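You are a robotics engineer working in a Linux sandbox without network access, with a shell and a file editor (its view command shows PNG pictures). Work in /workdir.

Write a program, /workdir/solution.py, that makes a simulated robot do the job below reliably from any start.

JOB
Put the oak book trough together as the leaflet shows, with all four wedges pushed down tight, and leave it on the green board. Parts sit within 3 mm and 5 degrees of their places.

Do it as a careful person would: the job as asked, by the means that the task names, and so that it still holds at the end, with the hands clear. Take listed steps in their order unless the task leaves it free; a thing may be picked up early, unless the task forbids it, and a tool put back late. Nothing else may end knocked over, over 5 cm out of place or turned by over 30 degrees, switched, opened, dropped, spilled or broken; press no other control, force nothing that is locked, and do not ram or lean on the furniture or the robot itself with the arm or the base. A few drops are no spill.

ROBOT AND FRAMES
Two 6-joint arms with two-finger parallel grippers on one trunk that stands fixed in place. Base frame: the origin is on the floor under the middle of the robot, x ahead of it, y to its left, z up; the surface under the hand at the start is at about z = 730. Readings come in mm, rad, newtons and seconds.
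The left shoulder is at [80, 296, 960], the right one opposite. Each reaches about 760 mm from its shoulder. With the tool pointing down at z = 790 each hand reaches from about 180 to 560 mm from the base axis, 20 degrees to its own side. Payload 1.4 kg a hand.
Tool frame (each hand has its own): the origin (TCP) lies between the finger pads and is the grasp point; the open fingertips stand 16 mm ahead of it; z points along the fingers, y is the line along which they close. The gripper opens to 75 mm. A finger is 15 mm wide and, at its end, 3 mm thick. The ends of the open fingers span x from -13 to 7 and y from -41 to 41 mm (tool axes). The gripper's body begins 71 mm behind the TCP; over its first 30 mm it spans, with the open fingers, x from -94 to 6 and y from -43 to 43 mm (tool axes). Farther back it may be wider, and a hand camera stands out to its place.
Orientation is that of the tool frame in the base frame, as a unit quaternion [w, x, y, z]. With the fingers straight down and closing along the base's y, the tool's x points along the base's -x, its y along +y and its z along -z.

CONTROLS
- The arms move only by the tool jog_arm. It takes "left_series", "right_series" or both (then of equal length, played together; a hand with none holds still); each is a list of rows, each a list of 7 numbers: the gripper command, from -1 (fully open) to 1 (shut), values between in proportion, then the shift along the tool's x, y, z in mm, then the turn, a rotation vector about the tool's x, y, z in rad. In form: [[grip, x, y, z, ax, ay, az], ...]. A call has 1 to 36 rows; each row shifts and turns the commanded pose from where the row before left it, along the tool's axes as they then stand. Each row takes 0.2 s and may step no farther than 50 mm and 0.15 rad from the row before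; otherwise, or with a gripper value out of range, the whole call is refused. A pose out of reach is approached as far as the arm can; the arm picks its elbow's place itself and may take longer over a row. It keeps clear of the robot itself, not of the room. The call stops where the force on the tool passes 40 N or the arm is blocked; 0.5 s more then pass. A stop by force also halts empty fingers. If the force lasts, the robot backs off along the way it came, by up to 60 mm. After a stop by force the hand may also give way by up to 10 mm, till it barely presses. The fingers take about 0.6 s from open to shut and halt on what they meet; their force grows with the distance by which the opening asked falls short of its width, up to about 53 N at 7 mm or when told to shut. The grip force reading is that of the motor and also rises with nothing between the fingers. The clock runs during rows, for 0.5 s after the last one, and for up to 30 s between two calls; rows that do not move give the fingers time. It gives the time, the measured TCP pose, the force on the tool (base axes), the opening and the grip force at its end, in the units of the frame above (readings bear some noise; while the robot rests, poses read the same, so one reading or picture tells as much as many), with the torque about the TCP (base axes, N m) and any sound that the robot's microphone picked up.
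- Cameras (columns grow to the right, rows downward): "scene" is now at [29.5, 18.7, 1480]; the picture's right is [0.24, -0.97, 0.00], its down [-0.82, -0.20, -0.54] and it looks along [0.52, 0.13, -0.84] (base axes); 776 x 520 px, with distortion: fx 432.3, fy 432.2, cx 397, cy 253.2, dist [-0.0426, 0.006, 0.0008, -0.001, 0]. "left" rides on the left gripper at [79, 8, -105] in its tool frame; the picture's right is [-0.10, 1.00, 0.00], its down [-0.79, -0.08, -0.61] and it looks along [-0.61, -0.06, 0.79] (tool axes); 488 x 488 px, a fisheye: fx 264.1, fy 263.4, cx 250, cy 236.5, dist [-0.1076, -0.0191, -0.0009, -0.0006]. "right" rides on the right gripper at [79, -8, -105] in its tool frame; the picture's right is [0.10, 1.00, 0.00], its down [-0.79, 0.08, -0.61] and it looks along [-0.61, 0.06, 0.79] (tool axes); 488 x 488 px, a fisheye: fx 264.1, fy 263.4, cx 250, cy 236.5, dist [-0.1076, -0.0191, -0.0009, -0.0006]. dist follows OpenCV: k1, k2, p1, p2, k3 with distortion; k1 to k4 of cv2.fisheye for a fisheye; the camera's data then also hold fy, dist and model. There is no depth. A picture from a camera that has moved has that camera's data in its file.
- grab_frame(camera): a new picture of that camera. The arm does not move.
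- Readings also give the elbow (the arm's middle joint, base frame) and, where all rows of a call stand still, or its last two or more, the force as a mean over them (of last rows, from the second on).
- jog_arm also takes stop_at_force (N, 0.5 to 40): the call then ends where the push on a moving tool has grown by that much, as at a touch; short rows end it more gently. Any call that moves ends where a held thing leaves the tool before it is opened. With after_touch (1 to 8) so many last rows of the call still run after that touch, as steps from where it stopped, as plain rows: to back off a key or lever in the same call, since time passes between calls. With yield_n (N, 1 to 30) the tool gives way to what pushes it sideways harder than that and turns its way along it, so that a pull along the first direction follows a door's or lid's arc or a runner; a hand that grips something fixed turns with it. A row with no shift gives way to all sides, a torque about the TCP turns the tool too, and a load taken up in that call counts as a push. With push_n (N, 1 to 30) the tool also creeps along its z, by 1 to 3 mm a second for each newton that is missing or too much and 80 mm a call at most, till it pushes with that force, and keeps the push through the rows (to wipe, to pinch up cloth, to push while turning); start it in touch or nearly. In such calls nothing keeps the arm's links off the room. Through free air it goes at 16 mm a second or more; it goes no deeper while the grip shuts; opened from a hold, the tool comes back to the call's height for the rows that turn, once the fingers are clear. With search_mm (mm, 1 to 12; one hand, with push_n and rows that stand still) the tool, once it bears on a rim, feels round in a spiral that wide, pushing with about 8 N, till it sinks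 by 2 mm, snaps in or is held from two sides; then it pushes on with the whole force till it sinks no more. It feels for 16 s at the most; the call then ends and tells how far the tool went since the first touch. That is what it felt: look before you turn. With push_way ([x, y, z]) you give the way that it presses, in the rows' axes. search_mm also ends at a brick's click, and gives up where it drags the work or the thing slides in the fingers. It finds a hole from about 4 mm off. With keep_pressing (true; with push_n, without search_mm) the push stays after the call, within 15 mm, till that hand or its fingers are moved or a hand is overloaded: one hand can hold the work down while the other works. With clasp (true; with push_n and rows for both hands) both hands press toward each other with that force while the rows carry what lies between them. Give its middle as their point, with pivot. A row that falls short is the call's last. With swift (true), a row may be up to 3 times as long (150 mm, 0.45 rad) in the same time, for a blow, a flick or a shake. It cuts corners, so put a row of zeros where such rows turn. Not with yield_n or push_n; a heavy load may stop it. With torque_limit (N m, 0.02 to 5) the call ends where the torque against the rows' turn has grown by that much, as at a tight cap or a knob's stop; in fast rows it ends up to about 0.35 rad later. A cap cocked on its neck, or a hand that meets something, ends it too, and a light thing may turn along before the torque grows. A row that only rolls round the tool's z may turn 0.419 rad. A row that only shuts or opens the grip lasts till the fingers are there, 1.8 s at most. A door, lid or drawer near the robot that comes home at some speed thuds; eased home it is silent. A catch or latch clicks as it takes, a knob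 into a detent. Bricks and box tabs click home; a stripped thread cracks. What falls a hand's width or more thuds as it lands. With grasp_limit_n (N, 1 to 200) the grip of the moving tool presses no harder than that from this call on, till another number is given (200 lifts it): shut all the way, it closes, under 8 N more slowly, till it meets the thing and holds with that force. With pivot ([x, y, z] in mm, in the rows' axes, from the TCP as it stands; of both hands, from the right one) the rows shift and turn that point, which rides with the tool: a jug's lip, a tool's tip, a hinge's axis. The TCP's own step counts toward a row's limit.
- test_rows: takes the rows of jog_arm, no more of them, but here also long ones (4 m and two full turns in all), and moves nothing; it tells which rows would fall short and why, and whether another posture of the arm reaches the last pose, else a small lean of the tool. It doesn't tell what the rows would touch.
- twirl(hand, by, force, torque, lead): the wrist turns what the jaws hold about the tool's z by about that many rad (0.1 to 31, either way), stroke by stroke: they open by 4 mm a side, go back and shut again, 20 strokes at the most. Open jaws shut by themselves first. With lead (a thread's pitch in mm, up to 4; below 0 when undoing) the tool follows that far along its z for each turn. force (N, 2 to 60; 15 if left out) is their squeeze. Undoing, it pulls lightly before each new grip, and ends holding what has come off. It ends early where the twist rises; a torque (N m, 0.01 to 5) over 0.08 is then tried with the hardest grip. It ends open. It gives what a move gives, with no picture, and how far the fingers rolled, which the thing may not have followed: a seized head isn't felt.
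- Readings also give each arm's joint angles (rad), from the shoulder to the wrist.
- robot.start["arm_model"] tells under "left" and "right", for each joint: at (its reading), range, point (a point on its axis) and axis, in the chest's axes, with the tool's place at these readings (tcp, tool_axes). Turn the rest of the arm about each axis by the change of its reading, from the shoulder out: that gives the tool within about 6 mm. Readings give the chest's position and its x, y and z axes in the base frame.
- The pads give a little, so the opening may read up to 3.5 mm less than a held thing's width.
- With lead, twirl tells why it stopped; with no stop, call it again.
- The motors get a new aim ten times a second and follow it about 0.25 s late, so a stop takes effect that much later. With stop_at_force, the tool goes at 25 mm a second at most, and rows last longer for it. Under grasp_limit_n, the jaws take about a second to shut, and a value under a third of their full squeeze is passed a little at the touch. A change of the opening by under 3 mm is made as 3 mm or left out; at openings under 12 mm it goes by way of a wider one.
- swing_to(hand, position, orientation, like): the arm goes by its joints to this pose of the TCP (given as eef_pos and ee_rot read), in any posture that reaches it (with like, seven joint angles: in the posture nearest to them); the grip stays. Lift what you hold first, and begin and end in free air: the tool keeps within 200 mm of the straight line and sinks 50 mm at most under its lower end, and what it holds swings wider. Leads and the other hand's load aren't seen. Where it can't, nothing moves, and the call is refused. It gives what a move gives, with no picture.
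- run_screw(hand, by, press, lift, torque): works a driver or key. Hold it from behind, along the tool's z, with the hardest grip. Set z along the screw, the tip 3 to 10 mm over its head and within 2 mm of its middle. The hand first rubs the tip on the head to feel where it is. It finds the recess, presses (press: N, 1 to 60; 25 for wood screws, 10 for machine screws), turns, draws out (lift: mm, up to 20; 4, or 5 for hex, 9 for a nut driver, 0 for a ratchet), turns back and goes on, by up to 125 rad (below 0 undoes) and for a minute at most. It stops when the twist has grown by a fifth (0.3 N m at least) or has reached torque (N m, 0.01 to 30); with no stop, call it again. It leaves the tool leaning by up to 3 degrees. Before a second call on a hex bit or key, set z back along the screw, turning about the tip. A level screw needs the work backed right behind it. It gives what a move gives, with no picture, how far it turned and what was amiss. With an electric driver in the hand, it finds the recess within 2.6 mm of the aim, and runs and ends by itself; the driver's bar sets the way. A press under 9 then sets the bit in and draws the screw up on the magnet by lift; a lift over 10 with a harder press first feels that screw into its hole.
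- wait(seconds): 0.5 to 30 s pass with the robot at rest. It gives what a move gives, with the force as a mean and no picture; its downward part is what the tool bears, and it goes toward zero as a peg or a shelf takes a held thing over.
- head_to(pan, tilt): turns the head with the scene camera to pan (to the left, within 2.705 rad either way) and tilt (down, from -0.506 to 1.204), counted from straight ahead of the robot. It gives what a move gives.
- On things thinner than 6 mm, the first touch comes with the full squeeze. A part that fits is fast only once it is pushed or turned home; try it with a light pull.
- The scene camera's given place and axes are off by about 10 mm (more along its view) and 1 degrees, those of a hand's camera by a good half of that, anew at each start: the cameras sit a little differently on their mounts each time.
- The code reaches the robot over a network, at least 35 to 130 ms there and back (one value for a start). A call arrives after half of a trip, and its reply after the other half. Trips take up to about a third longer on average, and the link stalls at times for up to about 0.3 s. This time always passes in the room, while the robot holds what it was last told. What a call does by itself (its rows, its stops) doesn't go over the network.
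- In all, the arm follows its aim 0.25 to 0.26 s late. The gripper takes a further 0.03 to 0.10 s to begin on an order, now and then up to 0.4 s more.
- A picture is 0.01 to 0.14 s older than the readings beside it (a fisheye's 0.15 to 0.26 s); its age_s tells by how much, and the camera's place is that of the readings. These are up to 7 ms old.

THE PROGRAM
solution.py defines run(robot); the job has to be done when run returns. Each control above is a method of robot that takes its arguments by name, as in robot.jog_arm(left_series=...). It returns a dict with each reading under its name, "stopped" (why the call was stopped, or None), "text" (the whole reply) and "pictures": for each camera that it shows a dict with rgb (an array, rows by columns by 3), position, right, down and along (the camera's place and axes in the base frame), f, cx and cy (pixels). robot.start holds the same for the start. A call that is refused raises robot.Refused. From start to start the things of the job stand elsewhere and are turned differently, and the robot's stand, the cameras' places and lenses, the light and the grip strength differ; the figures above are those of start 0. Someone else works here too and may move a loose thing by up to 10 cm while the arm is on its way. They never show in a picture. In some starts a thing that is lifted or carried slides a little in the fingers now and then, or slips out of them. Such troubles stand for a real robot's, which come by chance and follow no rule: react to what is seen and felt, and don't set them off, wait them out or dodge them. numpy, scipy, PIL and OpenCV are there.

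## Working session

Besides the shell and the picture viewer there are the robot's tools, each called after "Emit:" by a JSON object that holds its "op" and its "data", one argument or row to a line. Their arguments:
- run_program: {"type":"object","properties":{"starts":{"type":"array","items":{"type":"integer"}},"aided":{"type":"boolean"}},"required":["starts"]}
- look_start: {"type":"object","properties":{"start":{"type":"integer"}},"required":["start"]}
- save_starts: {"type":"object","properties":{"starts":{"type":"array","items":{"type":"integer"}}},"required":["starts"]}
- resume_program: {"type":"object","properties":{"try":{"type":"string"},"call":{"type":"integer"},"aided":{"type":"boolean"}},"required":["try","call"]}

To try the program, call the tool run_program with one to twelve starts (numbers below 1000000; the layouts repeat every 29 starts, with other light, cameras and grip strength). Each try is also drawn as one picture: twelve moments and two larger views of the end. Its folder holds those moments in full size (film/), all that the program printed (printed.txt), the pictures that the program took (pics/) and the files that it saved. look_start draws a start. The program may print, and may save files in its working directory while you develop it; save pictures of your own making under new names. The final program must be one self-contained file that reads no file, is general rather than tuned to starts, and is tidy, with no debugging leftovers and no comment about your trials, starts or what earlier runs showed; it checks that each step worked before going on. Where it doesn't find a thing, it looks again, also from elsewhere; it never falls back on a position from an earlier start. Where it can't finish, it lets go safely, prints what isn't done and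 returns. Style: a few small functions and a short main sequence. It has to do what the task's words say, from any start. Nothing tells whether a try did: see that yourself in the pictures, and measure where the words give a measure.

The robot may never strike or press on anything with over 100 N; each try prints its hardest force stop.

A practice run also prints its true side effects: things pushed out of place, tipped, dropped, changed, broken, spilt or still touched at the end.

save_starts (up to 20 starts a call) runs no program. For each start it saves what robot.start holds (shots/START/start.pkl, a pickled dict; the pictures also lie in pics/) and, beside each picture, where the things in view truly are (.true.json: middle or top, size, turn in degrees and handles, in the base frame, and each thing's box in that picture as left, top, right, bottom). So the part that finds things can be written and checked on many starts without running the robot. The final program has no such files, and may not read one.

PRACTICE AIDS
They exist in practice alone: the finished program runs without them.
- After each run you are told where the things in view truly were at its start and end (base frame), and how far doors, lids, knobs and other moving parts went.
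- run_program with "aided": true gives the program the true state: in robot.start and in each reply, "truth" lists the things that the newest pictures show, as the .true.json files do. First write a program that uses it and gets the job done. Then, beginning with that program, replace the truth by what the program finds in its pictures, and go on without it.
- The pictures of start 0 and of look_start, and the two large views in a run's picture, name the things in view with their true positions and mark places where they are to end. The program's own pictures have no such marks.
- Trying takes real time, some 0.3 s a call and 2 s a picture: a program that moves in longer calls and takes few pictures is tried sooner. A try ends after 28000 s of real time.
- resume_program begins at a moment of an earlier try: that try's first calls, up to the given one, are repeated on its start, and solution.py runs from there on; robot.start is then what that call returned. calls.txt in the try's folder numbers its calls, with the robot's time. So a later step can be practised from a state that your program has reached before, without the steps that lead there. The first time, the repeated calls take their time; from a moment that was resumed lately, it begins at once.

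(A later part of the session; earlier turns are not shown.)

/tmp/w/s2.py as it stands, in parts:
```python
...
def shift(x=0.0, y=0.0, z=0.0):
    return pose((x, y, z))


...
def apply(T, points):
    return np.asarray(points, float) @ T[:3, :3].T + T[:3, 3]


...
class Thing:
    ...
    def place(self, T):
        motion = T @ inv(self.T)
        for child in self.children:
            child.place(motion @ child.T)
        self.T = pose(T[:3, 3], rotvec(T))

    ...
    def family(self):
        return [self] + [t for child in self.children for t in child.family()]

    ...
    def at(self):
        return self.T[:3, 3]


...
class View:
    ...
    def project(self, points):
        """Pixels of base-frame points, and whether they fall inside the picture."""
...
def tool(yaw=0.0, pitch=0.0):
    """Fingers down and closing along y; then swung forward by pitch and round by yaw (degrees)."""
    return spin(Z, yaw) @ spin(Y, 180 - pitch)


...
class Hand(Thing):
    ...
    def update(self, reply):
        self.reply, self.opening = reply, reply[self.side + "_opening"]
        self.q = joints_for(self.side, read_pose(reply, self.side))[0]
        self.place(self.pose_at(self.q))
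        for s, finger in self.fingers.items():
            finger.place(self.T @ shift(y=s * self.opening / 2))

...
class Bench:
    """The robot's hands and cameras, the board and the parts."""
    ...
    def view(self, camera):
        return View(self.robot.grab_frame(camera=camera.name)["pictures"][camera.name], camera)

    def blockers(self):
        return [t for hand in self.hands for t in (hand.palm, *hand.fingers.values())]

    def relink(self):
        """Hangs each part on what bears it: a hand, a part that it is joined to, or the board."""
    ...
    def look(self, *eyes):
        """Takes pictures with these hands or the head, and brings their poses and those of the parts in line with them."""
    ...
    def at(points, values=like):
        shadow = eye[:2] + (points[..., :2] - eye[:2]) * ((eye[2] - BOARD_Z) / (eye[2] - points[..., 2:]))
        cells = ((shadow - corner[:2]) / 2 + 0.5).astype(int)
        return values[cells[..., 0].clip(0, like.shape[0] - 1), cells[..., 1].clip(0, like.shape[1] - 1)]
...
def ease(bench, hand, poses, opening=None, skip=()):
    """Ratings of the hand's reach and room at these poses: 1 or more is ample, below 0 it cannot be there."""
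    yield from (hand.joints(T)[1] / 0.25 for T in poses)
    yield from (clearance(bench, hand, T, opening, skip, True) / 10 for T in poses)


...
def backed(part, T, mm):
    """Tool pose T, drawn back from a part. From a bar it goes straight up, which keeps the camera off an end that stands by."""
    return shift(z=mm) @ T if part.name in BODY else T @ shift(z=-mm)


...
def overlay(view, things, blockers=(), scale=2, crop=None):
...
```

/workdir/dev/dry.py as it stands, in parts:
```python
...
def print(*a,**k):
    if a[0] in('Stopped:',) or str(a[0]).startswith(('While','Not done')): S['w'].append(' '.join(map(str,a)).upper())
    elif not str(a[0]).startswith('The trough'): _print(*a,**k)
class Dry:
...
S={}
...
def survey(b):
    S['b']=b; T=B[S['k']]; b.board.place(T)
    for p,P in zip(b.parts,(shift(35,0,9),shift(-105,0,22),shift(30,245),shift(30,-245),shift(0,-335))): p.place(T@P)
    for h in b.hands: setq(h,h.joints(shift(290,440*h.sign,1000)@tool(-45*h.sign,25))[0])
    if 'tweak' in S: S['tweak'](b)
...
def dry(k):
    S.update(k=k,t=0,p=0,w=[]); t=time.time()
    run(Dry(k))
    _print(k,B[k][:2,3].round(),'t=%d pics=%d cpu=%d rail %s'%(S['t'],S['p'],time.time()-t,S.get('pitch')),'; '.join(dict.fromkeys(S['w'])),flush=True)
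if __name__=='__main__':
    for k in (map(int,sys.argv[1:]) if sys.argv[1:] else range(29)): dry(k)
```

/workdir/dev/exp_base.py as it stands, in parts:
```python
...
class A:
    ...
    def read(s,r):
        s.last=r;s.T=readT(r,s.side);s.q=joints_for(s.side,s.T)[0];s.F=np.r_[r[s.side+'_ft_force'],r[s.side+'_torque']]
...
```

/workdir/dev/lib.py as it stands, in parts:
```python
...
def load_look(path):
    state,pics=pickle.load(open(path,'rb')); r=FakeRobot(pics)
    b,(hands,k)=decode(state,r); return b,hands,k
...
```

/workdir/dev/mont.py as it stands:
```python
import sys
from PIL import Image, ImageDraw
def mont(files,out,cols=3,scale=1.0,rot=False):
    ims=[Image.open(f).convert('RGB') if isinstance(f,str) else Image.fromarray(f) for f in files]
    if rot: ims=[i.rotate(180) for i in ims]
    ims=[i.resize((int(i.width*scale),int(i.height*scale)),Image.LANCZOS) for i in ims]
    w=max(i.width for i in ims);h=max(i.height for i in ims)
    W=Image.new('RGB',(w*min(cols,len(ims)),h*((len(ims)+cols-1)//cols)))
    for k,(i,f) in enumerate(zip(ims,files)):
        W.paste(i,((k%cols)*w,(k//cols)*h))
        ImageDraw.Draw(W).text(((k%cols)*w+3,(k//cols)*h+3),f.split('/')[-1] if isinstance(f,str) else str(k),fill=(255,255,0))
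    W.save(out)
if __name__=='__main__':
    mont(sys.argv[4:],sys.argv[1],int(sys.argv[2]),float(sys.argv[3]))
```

```bash
cd /workdir; cat > /tmp/r8.py <<'E'
import sys; sys.argv=['x','0','0']
src=open('/workdir/dev/dry.py').read().replace("if __name__=='__main__':","if 0:")
exec(src)
np.set_printoptions(precision=2,suppress=True,linewidth=200)
for k in (8,11,17,23,26):
  for dx in (0,10):
    S.update(k=k,t=0,p=0,w=[]); b=Bench(Dry(k)); survey(b)
    for p in [b.board]+b.parts:
        if not p.parent: p.place(shift(dx)@p.T)
    b.relink(); part=b.shelf
    print(k,dx,part.at.round())
    for hand in b.hands:
        for y in (-75,-50,-25,0,25,50,75):
            row=[]
            for pitch in (15,28,40,52,62):
                g=shift(0,y,9)@tool(-90*hand.sign,pitch)
                r=list(ease(b,hand,[backed(part,part.T@g,mm) for mm in (0,30,65)],75,part.family()))
                row.append('%5.2f/%5.2f'%(min(r[:3]),min(r[3:])))
            if k==8 and dx==10 or max(min(map(float,x.split('/'))) for x in row)>0.3 and dx==10: print('  ',hand.side,y,*row)
E
OMP_NUM_THREADS=1 python3 /tmp/r8.py
```

```text
8 0 [567.  78. 749.]
8 10 [577.  78. 749.]
   left -75 -2.06/ 1.27 -1.17/ 1.26 -0.43/ 1.32  0.23/ 0.13  0.75/-2.50
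   left -50 -1.67/ 1.27 -0.87/ 1.26 -0.21/ 1.32  0.38/ 0.13  0.84/-2.50
   left -25 -1.33/ 1.27 -0.60/ 1.26 -0.02/ 1.32  0.49/ 0.13  0.88/-2.50
   left 0 -1.02/ 1.27 -0.38/ 1.26  0.13/ 1.32  0.56/ 0.13  0.88/-2.50
   left 25 -0.74/ 1.27 -0.19/ 1.26  0.24/ 1.32  0.59/ 0.13  0.82/-2.50
   left 50 -0.50/ 1.27 -0.03/ 1.26  0.32/ 1.32  0.57/ 0.13  0.72/-2.50
   left 75 -0.30/ 1.27  0.09/ 0.48  0.35/-0.54  0.52/-0.92  0.57/-2.50
   right -75 -2.15/ 1.27 -1.25/ 0.37 -0.49/-0.65  0.19/-1.02  0.72/-2.57
   right -50 -2.58/ 1.27 -1.59/ 1.26 -0.77/ 1.32 -0.02/ 0.07  0.57/-2.57
   right -25 -3.05/ 1.27 -1.98/ 1.26 -1.08/ 1.32 -0.26/ 0.07  0.37/-2.57
   right 0 -3.55/ 1.27 -2.40/ 1.26 -1.43/ 1.32 -0.54/ 0.07  0.13/-2.57
   right 25 -4.09/ 0.57 -2.86/ 1.26 -1.81/ 1.32 -0.86/ 0.07 -0.15/-2.57
   right 50 -4.67/-0.87 -3.35/ 1.26 -2.24/ 1.32 -1.23/ 0.07 -0.47/-2.57
   right 75 -5.28/-2.29 -3.88/ 0.87 -2.70/ 1.32 -1.63/ 0.07 -0.84/-2.57
11 0 [565. 100. 749.]
11 10 [575. 100. 749.]
   left 25 -0.47/ 1.27  0.01/ 1.26  0.37/ 1.32  0.64/ 0.15  0.79/-2.48
   left 50 -0.27/ 1.27  0.13/ 1.26  0.41/ 1.32  0.59/ 0.15  0.65/-2.48
17 0 [562. 103. 749.]
17 10 [572. 103. 749.]
   left -25 -0.87/ 1.27 -0.20/ 1.26  0.33/ 1.32  0.79/ 0.12  1.14/-2.50
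   left 0 -0.59/ 1.27  0.00/ 1.26  0.46/ 1.32  0.83/ 0.12  1.10/-2.50
   left 25 -0.34/ 1.27  0.17/ 1.26  0.55/ 1.32  0.84/ 0.12  1.02/-2.50
   left 50 -0.12/ 1.27  0.30/ 1.26  0.60/ 1.32  0.80/ 0.12  0.88/-2.50
   left 75  0.06/ 1.27  0.39/ 0.49  0.61/-0.53  0.72/-0.91  0.71/-2.50
23 0 [561. 162. 749.]
23 10 [571. 162. 749.]
   left -75 -0.73/ 1.27 -0.13/ 1.26  0.35/ 1.32  0.75/ 0.12  1.04/-2.51
   left -50 -0.47/ 1.27  0.05/ 1.26  0.45/ 1.32  0.77/ 0.12  0.97/-2.51
   left -25 -0.25/ 1.27  0.19/ 1.26  0.51/ 1.32  0.74/ 0.12  0.85/-2.51
   left 0 -0.06/ 1.27  0.30/ 1.26  0.54/ 1.32  0.67/ 0.12  0.69/-2.51
   left 25  0.09/ 1.27  0.37/ 1.26  0.52/ 1.32  0.57/ 0.12  0.49/-2.51
   left 50  0.21/ 1.27  0.40/ 1.26  0.47/ 1.32  0.42/ 0.12  0.25/-2.51
   left 75  0.29/ 1.27  0.39/ 0.46  0.39/-0.56  0.25/-0.94 -0.15/-2.51
26 0 [561. 118. 749.]
26 10 [571. 118. 749.]
   left -25 -0.68/ 1.27 -0.05/ 1.26  0.43/ 1.32  0.84/ 0.13  1.14/-2.49
   left 0 -0.41/ 1.27  0.13/ 1.26  0.54/ 1.32  0.86/ 0.13  1.08/-2.49
   left 25 -0.18/ 1.27  0.27/ 1.26  0.60/ 1.32  0.84/ 0.13  0.96/-2.49
   left 50  0.01/ 1.27  0.38/ 1.26  0.63/ 1.32  0.78/ 0.13  0.81/-2.49
   left 75  0.17/ 1.27  0.46/ 0.50  0.62/-0.52  0.68/-0.90  0.61/-2.49
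```

```bash
cd /workdir; awk '/bring_together shelf/{p=1} p{print} /press_home/{if(p) exit}' runs/039_start126/log.txt | cut -c1-150 | head -150
```

```text
bring_together shelf
  choose bring_together [470.94 210.87 740.     0.     0.     0.63] 1.00 (0.2s)
  choose make_way  1.00 (0.1s)
lift left hand 8
  look 8 t=68 (0.2s) 0.96 l[-0.3 -0.3 -0.6 -0.  -0.  -0.2] s0.98/53 e0.94/153
  look 9 t=71 (0.4s) 0.97 l[0.8 1.1 1.4 0.3 0.2 0.3] s0.96/116 e0.95/148
  look 10 t=76 (0.2s) 0.98 l[ 0.4  0.2  0.7  0.1 -0.3  0.1] s0.98/116 e0.96/148
feed shelf [-0.7  0. ] (0, 164.0, 0) 
  look 11 t=78 (0.7s) 0.93 r[-0.8 -0.3 -0.  -0.2 -0.3 -0.4] l[-1.3  0.6 -0.1 -0.1 -0.2 -0.3] h[-0.  -0.   0.1 -0.  -0.   0. ] s0.99/393 r0.89/123 e0.7
    misfit -3 [  3.46 -17.48  -4.97  -0.28   3.28  -0.25]
    aim -3 3.0 1s [-0.4 -1.  -1.2  0.6  0.1  0. ]
    aim -3 0.7 2s [-0.  -0.1 -0.3  0.8 -0.   0.1]
  look 12 t=84 (0.7s) 0.93 r[-1.4  1.6 -0.   0.1  0.1  0.4] l[-0.3  0.2  0.2 -0.1 -0.1 -0. ] h[-0.  -0.   0.1 -0.   0.  -0. ] s0.99/389 r0.81/120 e0.8
    misfit -3 [-2.48  1.56  0.57  0.94  0.32  0.45]
    aim -3 3.0 2s [-0.3  0.5 -0.6  0.7  0.2  0. ]
    aim -3 0.7 3s [-0.1  0.9 -0.3  0.8  0.5 -0.3]
  look 13 t=88 (0.7s) 0.93 r[ 0.1 -0.   0.1 -0.  -0.  -0. ] l[-0.  0.  0. -0.  0. -0.] h[-0.  -0.   0.1 -0.   0.   0. ] s0.99/389 r0.82/120 e0.83/207
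    misfit -3 [-0.19  0.99  0.33  0.7   0.76 -0.22]
    aim 3.5 0.9 6s [-1.2 -2.7 -2.6  0.3  0.5 -0.5]
    push 2.0 moved [ 0.28 -0.71 -0.  ] [0.58 0.7  0.36]
  look 14 t=101 (0.8s) 0.92 r[ 0.8 -1.2 -0.2 -0.  -0.  -0.1] l[-0.3 -0.4 -0.6 -0.1  0.2 -0.2] h[-0.  -0.   0.1 -0.  -0.   0. ] s0.99/388 r0.80/119 e0.
    misfit 0 [-0.3  -1.59 -2.83  0.19  0.65 -0.56]
    aim -6 3.0 2s [ 0.   1.8 -1.5  0.   0.3  0. ]
  FED shelf False
feed shelf [-0.7  0. ] (0, 164.0, 0) 
  look 15 t=104 (0.7s) 0.93 r[-0.4  0.5 -0.2  0.1 -0.   0. ] l[-0.  -0.1  0.1  0.   0.   0. ] h[-0.  -0.   0.1 -0.   0.  -0. ] s0.99/391 r0.86/118 e0.
    misfit -3 [-0.47 -0.51 -1.44  0.12  0.37  0.08]
    aim -3 3.0 0s [-0.5 -0.5 -1.4  0.1  0.4  0.1]
    aim -3 0.7 6s [ 0.1  0.9 -0.2  0.4  0.4 -0.2]
  look 16 t=110 (0.7s) 0.94 r[ 0.1 -0.3  0.1 -0.   0.1 -0. ] l[-0. -0. -0. -0. -0.  0.] h[-0.  -0.   0.1 -0.   0.   0. ] s0.99/391 r0.84/122 e0.83/204
    misfit -3 [ 0.04  0.6   0.29  0.41  0.77 -0.21]
    aim 3.5 0.9 6s [-0.  -3.7 -1.4 -0.   0.4 -0.5]
    push 2.0 moved [-0.07 -0.13 -0.46] [ 0.2   0.49 -0.11]
  look 17 t=122 (0.8s) 0.93 r[ 0.6 -0.7  0.3  0.1 -0.1 -0.1] l[-0.1 -0.3  0.2  0.   0.   0. ] h[-0.   0.   0.1 -0.  -0.   0. ] s0.99/389 r0.88/121 e0.
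    misfit 0 [ 0.25 -1.62 -1.4  -0.22  0.36 -0.53]
    aim -6 3.0 2s [ 1.2  1.7 -0.5  0.   0.4 -0.2]
  FED shelf False
feed shelf [-2.1  0. ] (0, 164.0, 0) 
  look 18 t=124 (0.7s) 0.94 r[-0.6  0.5 -0.1 -0.1  0.1  0.2] l[-0.1 -0.3  0.2  0.   0.   0.1] h[-0.  -0.   0.1 -0.  -0.  -0. ] s0.98/389 r0.88/120 e0.
    misfit -3 [ 1.35 -0.43 -0.79 -0.04  0.48 -0.05]
    aim -3 3.0 0s [ 1.4 -0.4 -0.8 -0.   0.5 -0. ]
    aim -3 0.7 3s [ 0.3 -0.3 -0.3  0.   0.3  0.4]
  look 19 t=128 (1.0s) 0.94 r[-0.1  0.3 -0.1 -0.   0.  -0. ] l[ 0.2 -0.1 -0.1  0.  -0.   0. ] h[-0.  -0.   0.1 -0.   0.   0. ] s0.99/390 r0.86/119 e0.
    misfit -3 [ 0.08  0.06 -0.11  0.04  0.44  0.36]
    aim 3.5 0.9 6s [ 0.3 -2.9 -2.  -0.5  0.3 -0.2]
    push 2.0 moved [ 0.22 -0.22 -0.33] [0.  0.2 0. ]
  look 20 t=141 (0.7s) 0.92 r[ 0.9 -0.9  0.1  0.1 -0.1 -0.1] l[-0.   0.3 -0.1  0.   0.  -0.1] h[-0.  -0.   0.1 -0.  -0.   0. ] s0.98/391 r0.82/118 e0.
    misfit 0 [-0.32 -1.59 -2.07 -0.66  0.17 -0.37]
    aim -6 3.0 2s [ 1.5  1.7 -1.  -0.3  0.4  0.2]
  FED shelf False
feed shelf [-0.7  1.6] (0, 164.0, 0) 
  look 21 t=143 (0.8s) 0.92 r[-0.9  0.6  0.2 -0.1 -0.1  0. ] l[-0.2 -0.2  0.2 -0.   0.   0. ] h[-0.  -0.   0.1 -0.  -0.   0. ] s0.99/390 r0.79/119 e0.
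    misfit -3 [-0.53 -0.49 -3.13 -0.38  0.24  0.2 ]
    aim -3 3.0 2s [-0.2  0.4 -1.3 -0.   0.2  0.3]
    aim -3 0.7 3s [-0.4  1.3 -0.1  0.3  0.2  0.2]
  look 22 t=148 (0.8s) 0.94 r[-0.2  0.2 -0.4 -0.   0.1  0.1] l[ 0.   0.1  0.  -0.   0.  -0. ] h[-0.  -0.   0.1 -0.  -0.   0. ] s0.99/388 r0.84/120 e0.
    misfit -3 [-0.93  1.45 -0.68  0.24  0.28  0.35]
    aim -3 3.0 0s [-0.9  1.5 -0.7  0.2  0.3  0.3]
    aim -3 0.7 7s [-0.3  1.7 -1.   0.2  0.4  0.1]
  look 23 t=155 (0.6s) 0.94 r[ 0.3 -0.3  0.1  0.1 -0.   0.1] l[-0.  0. -0. -0. -0.  0.] h[-0.  -0.   0.1 -0.   0.   0. ] s0.98/392 r0.85/120 e0.83/201
    misfit -3 [-0.16  1.47 -0.68  0.24  0.37  0.1 ]
    aim 3.5 0.9 6s [-0.4 -3.7 -1.7 -0.1  0.7 -0.5]
    push 2.0 moved [ 0.4  -0.5   0.19] [-0.03 -0.37 -0.2 ]
  look 24 t=168 (0.7s) 0.93 r[ 0.7 -0.3 -0.1 -0.  -0.1 -0.2] l[ 0.3  0.8  0.  -0.  -0.   0.1] h[-0. -0.  0. -0.  0. -0.] s0.99/391 r0.80/122 e0.83/201
    misfit 0 [ 0.17 -1.6   0.34 -0.23  0.82 -0.67]
    aim -6 3.0 2s [ 1.6  1.4 -0.6  0.   0.6 -0.1]
  FED shelf False
feed shelf [0.7 0. ] (0, 164.0, 0) 
  look 25 t=170 (0.6s) 0.94 r[-0.4  0.2  0.2  0.   0.1  0.1] l[ 0.  -0.   0.1  0.   0.  -0. ] h[-0. -0.  0.  0.  0. -0.] s0.99/390 r0.85/119 e0.84/201
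    misfit -3 [-0.48 -1.3   1.29  0.09  0.6   0.09]
    aim -3 3.0 0s [-0.5 -1.3  1.3  0.1  0.6  0.1]
    aim -3 0.7 4s [ 0.  -2.2  0.5 -0.2  0.3  0.3]
  look 26 t=174 (0.8s) 0.94 r[-0.3  0.1 -0.1  0.  -0.  -0. ] l[ 0.1 -0.1 -0.1  0.  -0.   0. ] h[-0. -0.  0. -0.  0.  0.] s0.98/393 r0.88/120 e0.84/204
    misfit -3 [-0.34 -1.95  0.84 -0.19  0.48  0.22]
    aim 3.5 0.9 6s [ 1.2 -3.2 -0.6 -0.7 -0.1 -0.8]
    push 2.0 moved [ 0.16 -0.31 -0.41] [ 0.1   0.2  -0.01]
  look 27 t=186 (0.8s) 0.92 r[ 0.9 -0.4  0.3 -0.1 -0.  -0.1] l[-0.   0.  -0.2  0.  -0.  -0.1] h[-0.  0.  0. -0. -0.  0.] s0.99/390 r0.77/120 e0.81/206
    misfit 0 [ 3.41 -1.81 -0.83 -1.04  0.1  -0.92]
    aim -6 3.0 3s [ 0.3  1.5  0.3 -0.8 -0.2  0.4]
  FED shelf False
feed shelf [-0.7 -1.6] (0, 164.0, 0) 
  look 28 t=190 (0.8s) 0.93 r[-0.6  0.4 -0.4  0.1  0.2  0.2] l[ 0.  -0.3  0.1  0.   0.   0.1] h[-0.  0.  0. -0. -0.  0.] s0.97/393 r0.80/119 e0.83/204
    misfit -3 [ 0.54 -0.84  2.05 -0.74  0.01  0.5 ]
    aim -3 3.0 2s [ 0.3  0.4  1.5 -0.8  0.4  0. ]
    aim -3 0.7 1s [-0.2 -0.1  0.3 -1.2 -0.   0.3]
  look 29 t=193 (0.7s) 0.93 r[ 0.4 -0.3  0.2  0.  -0.1 -0.1] l[-0.   0.1  0.1 -0.   0.  -0. ] h[-0. -0.  0. -0.  0. -0.] s0.99/392 r0.80/117 e0.81/204
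    misfit -3 [ 0.65 -0.38 -0.01 -1.13 -0.15  0.31]
    aim 3.5 0.9 6s [ 0.9 -3.1 -1.8 -1.6  0.2 -0.8]
    push 2.0 moved [ 0.7  -1.11  0.25] [-0.28  0.05  0.31]
  look 30 t=206 (0.8s) 0.92 r[-0.5  0.3 -0.1 -0.1 -0.1  0. ] l[-0.  -0.2 -0.1 -0.   0.  -0.1] h[-0. -0.  0. -0.  0. -0.] s0.99/391 r0.75/120 e0.80/205
    misfit 0 [ 0.43 -1.97 -3.21 -1.91  0.18 -0.84]
    aim -6 3.0 4s [ 1.5  1.6  2.  -0.9 -0.   0.2]
  FED shelf False
PRINT While putting the shelf on: the shelf does not enter
recover False
set_aside left hand
release left hand
  look 31 t=216 (0.2s) 0.94 l[-1.2 -4.2  2.   0.2  0.3  0.3] s0.99/153 r0.82/11 e0.84/154
park left hand
set_aside right hand
  choose set_aside [466.67   7.19 749.     0.     0.     1.62] 1.00 (0.0s)
  look 32 t=223 (0.3s) 0.98 r[ 0.7  3.1  2.6  0.6  0.  -0.2] s0.98/224 r0.99/91 e0.92/51
  look 33 t=226 (0.2s) 0.98 r[-0.   0.5  0.6  0.  -0.2 -0.1] s0.99/223 r0.99/67 e0.93/55
release right hand
  look 34 t=231 (0.2s) 0.92 r[-0.5 -1.5 -0.3 -0.1 -0.  -0.2] s0.98/241 r0.79/131 e0.91/92
park right hand
find_again
join shelf
  choose best_grasp [   0.    -25.      9.   -111.63  111.63   27.83] 1.00 (0.0s)
take right hand shelf
  choose come_near  1.00 (0.0s)
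  look 35 t=244 (0.2s) 0.94 r[-1.3  0.5  0.3  0.2 -0.6  0. ] s0.96/234 r0.88/134 e0.95/104
  look 36 t=247 (0.2s) 0.97 r[ 1.3 -0.1 -0.1 -0.   0.4  0.1] s0.99/244 r0.92/119 e0.94/78
  look 37 t=252 (0.2s) 0.98 r[-0.1  1.3 -0.3  0.   0.1  0.3] s0.98/230 r0.97/63 e1.00/59
lift right hand 25
  look 38 t=255 (0.2s) 0.96 r[-0.5 -0.6 -0.7 -0.1  0.1 -0.1] s1.00/224 r0.88/112 e0.95/39
  choose best_grasp [-18.   0.  98.   0. 145.   0.] 1.00 (0.0s)
take left hand end
  choose come_near  1.00 (0.0s)
  look 39 t=261 (0.2s) 0.94 l[ 0.4  0.8 -1.2 -0.1 -0.2 -0.1] s0.97/141 e0.39/18 e0.92/131
  look 40 t=264 (0.2s) 0.96 l[-0.9  1.7 -0.3 -0.3 -0.2 -0.2] s0.97/146 r1.00/40 e0.92/172
  look 41 t=268 (0.2s) 0.98 l[ 1.1  0.2 -0.6  0.2  0.1  0.3] s1.00/150 e0.96/187
  look 42 t=274 (0.2s) 0.95 l[ 0.7  1.4 -0.4  0.  -0.1 -0.1] s1.00/148 e0.88/208
bring_together shelf
  choose bring_together [470.94 210.87 740.     0.     0.     0.63] 1.00 (0.0s)
lift left hand 8
  look 43 t=277 (0.2s) 0.95 l[-0.4 -0.5 -0.6 -0.1  0.1 -0.1] s0.99/148 e0.86/176
  look 44 t=278 (0.2s) 0.95 l[-0.1 -1.1 -0.2 -0.1 -0.  -0.2] s0.97/160 e0.91/175
  look 45 t=281 (0.2s) 0.96 l[ 0.4  0.3  1.1  0.1 -0.2 -0.1] s0.96/158 e0.94/176
feed shelf [-0.7  0. ] (0, 164.0, 0) 
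  look 46 t=283 (0.7s) 0.95 r[-0.8  0.5  0.6 -0.2  0.1  0.2] l[ 0.8 -0.2 -0.2  0.   0.1  0.2] h[-0.  0.  0.  0.  0.  0.] s1.00/394 r0.89/128 e1.00/13 
    misfit -3 [ -7.13 -17.21 -14.36  -0.28   2.58   0.18]
    aim -3 3.0 3s [-0.9 -1.  -3.2  0.3  0.3  0. ]
    aim -3 0.7 5s [-0.1  0.6 -0.3  1.  -0.2  0.4]
  look 47 t=294 (0.7s) 0.94 r[ 0.4 -0.4 -0.1  0.1 -0.  -0.1] l[-0.1  0.2  0.  -0.  -0.  -0.1] h[ 0.   0.   0.1 -0.  -0.   0. ] s0.98/388 r0.81/123 e0.
    misfit -3 [0.47 0.01 0.89 1.04 0.18 0.34]
    aim 3.5 0.9 6s [-0.3 -2.3 -0.9  0.6  0.1 -0.3]
    push 2.0 moved [ 0.17 -0.41 -0.26] [-0.13 -1.47  0.23]
  look 48 t=307 (0.7s) 0.93 r[ 1.1 -1.3  0.3 -0.  -0.  -0.2] l[-0.1  1.3 -0.2  0.2 -0.   0.4] h[ 0.  0. -0. -0.  0.  0.] s0.98/383 r0.75/126 e0.89/210
    misfit 0 [ 0.42 -0.85 -0.35  0.34  0.03 -0.78]
    aim -6 3.0 2s [ 1.8  2.1 -0.7  0.2 -0.2 -0.2]
  FED shelf False
feed shelf [-0.7  0. ] (0, 164.0, 0) 
  look 49 t=309 (0.6s) 0.93 r[-1.9  1.5 -0.1  0.   0.1  0.2] l[-0.1 -0.1  0.2 -0.   0.  -0. ] h[ 0. -0.  0. -0. -0. -0.] s0.98/385 r0.77/124 e0.86/213
    misfit -3 [-1.16  0.84  0.    0.13 -0.26 -0.08]
    aim -3 3.0 0s [-1.2  0.8  0.   0.1 -0.3 -0.1]
    aim -3 0.7 4s [-0.3  1.4 -0.2  0.  -0.  -0.7]
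  look 50 t=313 (0.6s) 0.93 r[ 0.8 -0.6 -0.1 -0.   0.  -0.2] l[-0.   0.1 -0.  -0.  -0.  -0. ] h[ 0.  0.  0. -0.  0.  0.] s0.99/387 r0.79/124 e0.84/211
    misfit -3 [ 0.79  0.61  0.33 -0.05 -0.26 -0.88]
    aim 3.5 0.9 6s [-0.2 -1.6 -0.3 -0.3 -0.4 -1.3]
```

```bash
cd /workdir; cat > /tmp/v1.py <<'E'
exec(open('/workdir/dev/lib.py').read())
np.set_printoptions(precision=2,suppress=True,linewidth=200)
b,hands,k=load_look(sys.argv[1]); b.look(*hands)
ims=[]
for h in hands:
    v=b.view(h.camera); S=5 if v.fisheye else 7
    im=overlay(v,[b.board]+b.parts,b.blockers(),S)
    c=v.project(apply(b.ends[0].T,[(-21,0,50)]))[0][0]*S
    x,y=int(c[0]),int(c[1]); r=330
    im=np.pad(im,((r,r),(r,r),(0,0)))[y:y+2*r,x:x+2*r]
    ims.append(np.ascontiguousarray(im[::-1,::-1] if v.fisheye else im))
mont(ims,'/tmp/a.png',2)
E
OMP_NUM_THREADS=1 python3 /tmp/v1.py runs/039_start126/k017.pkl; awk '/bring_together shelf/{p++} p==2{print} /press_home/{if(p==2) exit}' runs/039_start126/log.txt | grep -v look | cut -c1-150 | tail -22; grep -n "shelf\|end" runs/039_start126/truth.txt | sed -n 1,60p | awk '$1+0>=0' | cut -c1-110 | head -50
```

```text
    aim -3 3.0 0s [-1.2  0.8  0.   0.1 -0.3 -0.1]
    aim -3 0.7 4s [-0.3  1.4 -0.2  0.  -0.  -0.7]
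    misfit -3 [ 0.79  0.61  0.33 -0.05 -0.26 -0.88]
    aim 3.5 0.9 6s [-0.2 -1.6 -0.3 -0.3 -0.4 -1.3]
    push 2.0 moved [ 0.27 -0.19 -0.01] [ 0.04 -0.4  -0.09]
    misfit 0 [-0.31  1.33 -0.28 -0.13 -0.52 -1.79]
    push 3.5 moved [-0.05  0.18 -0.41] [-0.31 -0.9   0.31]
    misfit 0 [-0.25  1.29 -0.27 -0.26 -0.7  -2.07]
    push 5.0 moved [0.12 0.11 1.43] [ 0.02 -0.4  -0.11]
    misfit 0 [-0.16  1.46 -0.03 -0.58 -0.88 -2.25]
    aim -6 3.0 4s [-1.3  0.2  0.7 -0.2 -0.6 -0.8]
  FED shelf False
feed shelf [-2.1  0. ] (0, 164.0, 0) 
    misfit -3 [-1.48 -0.99  1.3  -0.17 -0.74 -0.64]
    aim -3 3.0 4s [-1.3 -1.   1.2 -0.2 -0.7 -0.7]
    aim -3 0.7 3s [ 0.  -1.1  0.3 -0.5 -0.7 -1.1]
    misfit -3 [ 0.73 -1.79  0.34 -0.43 -0.65 -1.24]
    aim 3.5 0.9 6s [ 0.3 -1.1 -0.  -0.6 -0.5 -2.5]
    push 2.0 moved [-0.14  1.21  0.1 ] [-0.44 -7.73  0.2 ]
    misfit 0 [-0.25 11.44  0.06  0.58 -0.65 -1.88]
  FED shelf True
press_home shelf
2:0 8.3 trough shelf [472.  40. 749.] [328.0, 58.0, 18.0] -89.0
4:0 8.3 trough end [464. 285. 808.] [18.0, 140.0, 135.0] -89.0
7:0 8.3 trough end [ 470. -205.  808.] [18.0, 140.0, 135.0] -89.0
18:3 46.8 trough shelf [471.  39. 768.] [328.0, 58.0, 18.0] -89.0
19:8 68.5 trough shelf [419.  -8. 834.] [328.0, 58.0, 18.0] -89.0
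20:8 68.5 trough end [463. 285. 815.] [18.0, 140.0, 135.0] -89.0
21:9 70.8 trough end [485. 225. 808.] [18.0, 140.0, 135.0] -88.0
22:10 75.5 trough end [484. 223. 808.] [18.0, 140.0, 135.0] -88.0
23:11 77.6 trough shelf [466.  30. 781.] [328.0, 58.0, 18.0] -89.0
24:12 83.5 trough shelf [461.  49. 783.] [328.0, 58.0, 18.0] -88.0
25:12 83.5 trough end [484. 222. 808.] [18.0, 140.0, 135.0] -88.0
26:13 88.5 trough shelf [461.  48. 782.] [328.0, 58.0, 18.0] -89.0
27:14 101.4 trough shelf [461.  49. 780.] [328.0, 58.0, 18.0] -89.0
28:14 101.4 trough end [483. 223. 808.] [18.0, 140.0, 135.0] -88.0
29:15 103.5 trough shelf [461.  47. 782.] [328.0, 58.0, 18.0] -89.0
30:17 122.4 trough shelf [461.  50. 782.] [328.0, 58.0, 18.0] -89.0
31:18 124.5 trough shelf [462.  48. 782.] [328.0, 58.0, 18.0] -89.0
32:20 140.6 trough end [483. 224. 808.] [18.0, 140.0, 135.0] -88.0
33:21 142.6 trough shelf [462.  49. 782.] [328.0, 58.0, 18.0] -89.0
34:22 147.7 trough shelf [462.  51. 783.] [328.0, 58.0, 18.0] -88.0
35:24 167.7 trough shelf [461.  51. 783.] [328.0, 58.0, 18.0] -89.0
36:25 169.7 trough shelf [463.  48. 783.] [328.0, 58.0, 18.0] -89.0
37:26 173.6 trough shelf [464.  48. 783.] [328.0, 58.0, 18.0] -89.0
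38:27 186.5 trough shelf [463.  52. 783.] [328.0, 58.0, 18.0] -90.0
39:27 186.5 trough end [483. 225. 808.] [18.0, 140.0, 135.0] -88.0
40:28 189.6 trough shelf [464.  50. 783.] [328.0, 58.0, 18.0] -88.0
41:29 192.8 trough shelf [463.  50. 783.] [328.0, 58.0, 18.0] -89.0
42:30 205.7 trough shelf [460.  53. 782.] [328.0, 58.0, 18.0] -90.0
43:30 205.7 trough end [483. 226. 808.] [18.0, 140.0, 135.0] -88.0
44:31 216.5 trough shelf [461.  19. 773.] [328.0, 58.0, 18.0] -89.0
45:31 216.5 trough end [483. 229. 808.] [18.0, 140.0, 135.0] -88.0
46:32 222.6 trough shelf [465.  18. 758.] [328.0, 58.0, 18.0] -89.0
47:33 226.1 trough shelf [460.  16. 750.] [328.0, 58.0, 18.0] -88.0
48:34 230.7 trough shelf [460.  16. 749.] [328.0, 58.0, 18.0] -88.0
49:38 255.3 trough shelf [459.  15. 766.] [328.0, 58.0, 18.0] -88.0
50:39 261.2 trough shelf [458.  15. 766.] [328.0, 58.0, 18.0] -88.0
51:43 276.7 trough end [483. 229. 812.] [18.0, 140.0, 135.0] -88.0
52:44 278.2 trough shelf [458.  14. 766.] [328.0, 58.0, 18.0] -89.0
53:44 278.2 trough end [467. 217. 810.] [18.0, 140.0, 135.0] -89.0
54:45 281.3 trough shelf [458.  14. 767.] [328.0, 58.0, 18.0] -89.0
55:45 281.3 trough end [469. 217. 808.] [18.0, 140.0, 135.0] -89.0
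56:45 281.3 trough end [ 470. -205.  808.] [18.0, 140.0, 135.0] -89.0
57:46 282.8 trough shelf [441.  24. 771.] [328.0, 58.0, 18.0] -89.0
58:47 293.8 trough shelf [449.  41. 781.] [328.0, 58.0, 18.0] -89.0
59:48 306.9 trough shelf [448.  44. 781.] [328.0, 58.0, 18.0] -90.0
60:49 308.9 trough shelf [448.  43. 781.] [328.0, 58.0, 18.0] -89.0
61:50 312.7 trough shelf [449.  42. 781.] [328.0, 58.0, 18.0] -90.0
62:51 325.5 trough shelf [447.  46. 781.] [328.0, 58.0, 18.0] -90.0
63:53 341.3 trough shelf [446.  46. 781.] [328.0, 58.0, 18.0] -91.0
64:53 341.3 trough end [469. 216. 808.] [18.0, 140.0, 135.0] -89.0
```

View /tmp/a.png

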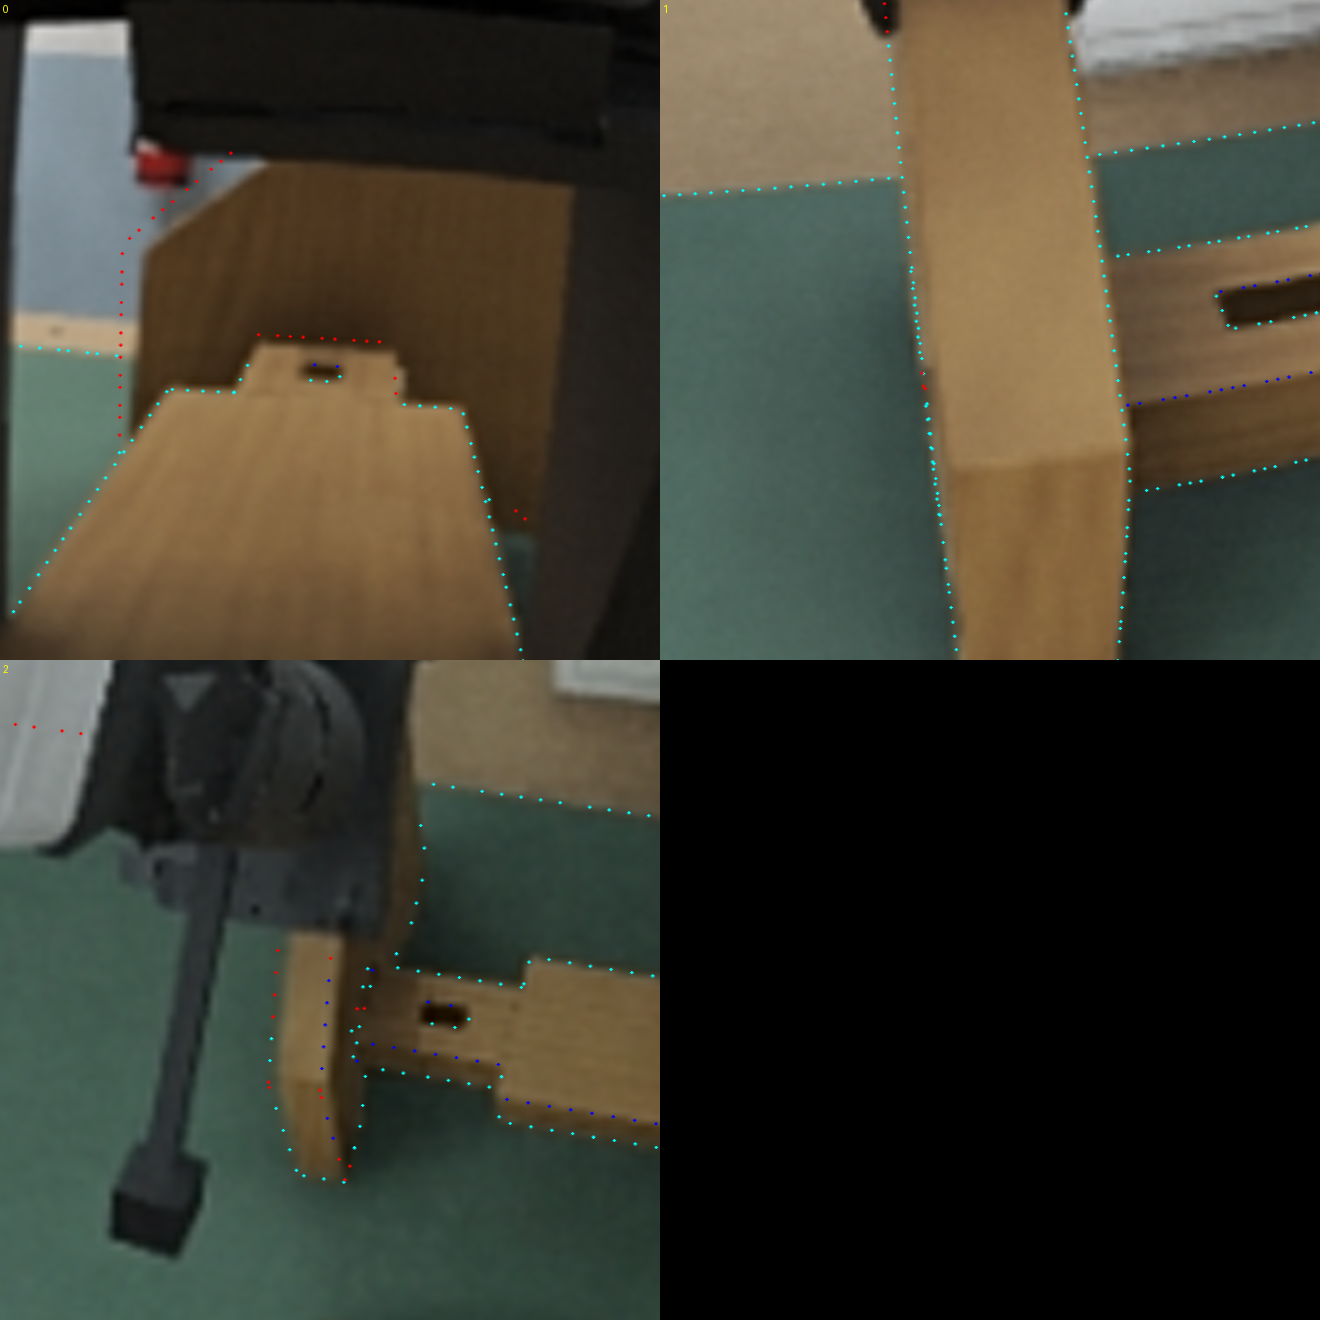

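```bash
cd /workdir; python3 dev/mont.py /tmp/a.png 2 0.75 runs/039_start126/v017_left.jpg runs/039_start126/v017_right.jpg runs/039_start126/v007_left.jpg runs/039_start126/v009_left.jpg; cat dev/dbg.py | head -40; sed -n 12,32p runs/039_start126/log.txt | cut -c1-200
```

```text
def overlay(view, things, blockers=(), scale=2, crop=None):
    im=cv2.resize(view.lens['rgb'],None,fx=scale,fy=scale,interpolation=cv2.INTER_CUBIC)
    solid=[(t.T,t.shape) for t in [*things,*blockers]]
    for t in things:
        idx,outl=visible_edges(view,t,solid)
        if not len(idx): continue
        pts,miss,rate,w=match_edges(view,t,idx,outl,2)
        px=(view.project(pts)[0]+.5)*scale-.5
        for p,m,ww,o in zip(px,miss,w,outl):
            col=(255,0,0) if ww<.05 or abs(m)>1.3 else ((0,255,255) if o else (0,0,255))
            cv2.circle(im,(int(round(p[0]*16)),int(round(p[1]*16))),12 if scale<3 else 16,col,-1,cv2.LINE_AA,4)
    if crop is not None: im=im[crop[1]*scale:crop[3]*scale,crop[0]*scale:crop[2]*scale]
    return im
def show(T): return np.r_[T[:3,3],np.degrees(rotvec(T))].round(2)
np.set_printoptions(precision=2, suppress=True, linewidth=170)
def encode(bench,extra=None):
    objs=[bench]; shapes={**SHAPES,**FINGERS,'palm':PALM}
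    def enc(x):
        if x is bench.robot: return ('@r',0)
        if isinstance(x,View): return None
        if isinstance(x,(Thing,Bench)):
            if not any(o is x for o in objs): objs.append(x)
            return ('@o',[i for i,o in enumerate(objs) if o is x][0])
        if isinstance(x,Shape): return ('@s',[k for k,v in shapes.items() if v is x][0])
        if isinstance(x,(list,tuple)): return type(x)(enc(y) for y in x)
        if isinstance(x,dict): return {enc(k):enc(v) for k,v in x.items() if not(isinstance(k,str) and k in('pictures','text','truth'))}
        if isinstance(x,np.ndarray): return x.copy()
        return x
    out=[]; ex=enc(extra)
    while len(out)<len(objs): o=objs[len(out)]; out.append((type(o).__name__,enc(o.__dict__)))
    return out,ex
def decode(state,robot):
    data,ex=state; objs=[object.__new__(globals()[n]) for n,_ in data]; shapes={**SHAPES,**FINGERS,'palm':PALM}
    def dec(x):
        if isinstance(x,tuple) and len(x)==2 and isinstance(x[0],str) and x[0] in('@o','@s','@r'): return objs[x[1]] if x[0]=='@o' else robot if x[0]=='@r' else shapes[x[1]]
        if isinstance(x,(list,tuple)): return type(x)(dec(y) for y in x)
        if isinstance(x,dict): return {dec(k):dec(v) for k,v in x.items()}
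        if isinstance(x,np.ndarray): return x.copy()
        return x
    for o,(_,d) in zip(objs,data): o.__dict__.update(dec(d))
    found True 0.98 [ 446.13 -304.9   740.      0.      0.      0.72]
join shelf
  choose best_grasp [   0.    -25.      9.   -111.63  111.63   27.83] 1.00 (0.0s)
take right hand shelf
  choose come_near  1.00 (0.0s)
  look 0 t=31 (0.3s) 0.93 r[ 2.3 -3.9 -4.8 -1.2  0.3  0.1] s0.98/241 r0.85/125 e0.92/124
  look 1 t=39 (0.2s) 0.95 r[ 0.  -0.1 -0.4 -0.   0.1  0.1] s0.99/244 r0.81/104 e0.97/88
  look 2 t=43 (0.2s) 0.99 r[ 0.3 -0.4  0.4 -0.  -0.1 -0. ] s1.00/233 r1.00/55 e0.96/79
lift right hand 25
  look 3 t=47 (0.2s) 0.97 r[-0.4 -0.9 -0.9 -0.   0.2 -0.1] s1.00/224 r0.92/107 e0.98/52
  choose best_grasp [-18.   0.  98.   0. 145.   0.] 1.00 (0.0s)
take left hand end
  choose come_near  1.00 (0.0s)
  look 4 t=53 (0.3s) 0.95 l[ 1.3  1.  -0.9  0.8 -0.2 -0.1] s0.98/137 e0.77/26 e0.91/102
  look 5 t=56 (0.2s) 0.98 l[1.  0.1 0.4 0.1 0.1 0.2] s0.97/134 r1.00/35 e0.97/175
  look 6 t=59 (0.2s) 0.99 l[ 0.9 -0.9  0.1  0.   0.3  0. ] s0.98/132 e0.99/185
  look 7 t=63 (0.2s) 0.93 l[ 1.4  1.7 -0.2 -0.1 -0.   0.2] s1.00/132 e0.84/210
bring_together shelf
  choose bring_together [470.94 210.87 740.     0.     0.     0.63] 1.00 (0.2s)
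  choose make_way  1.00 (0.1s)
lift left hand 8
```

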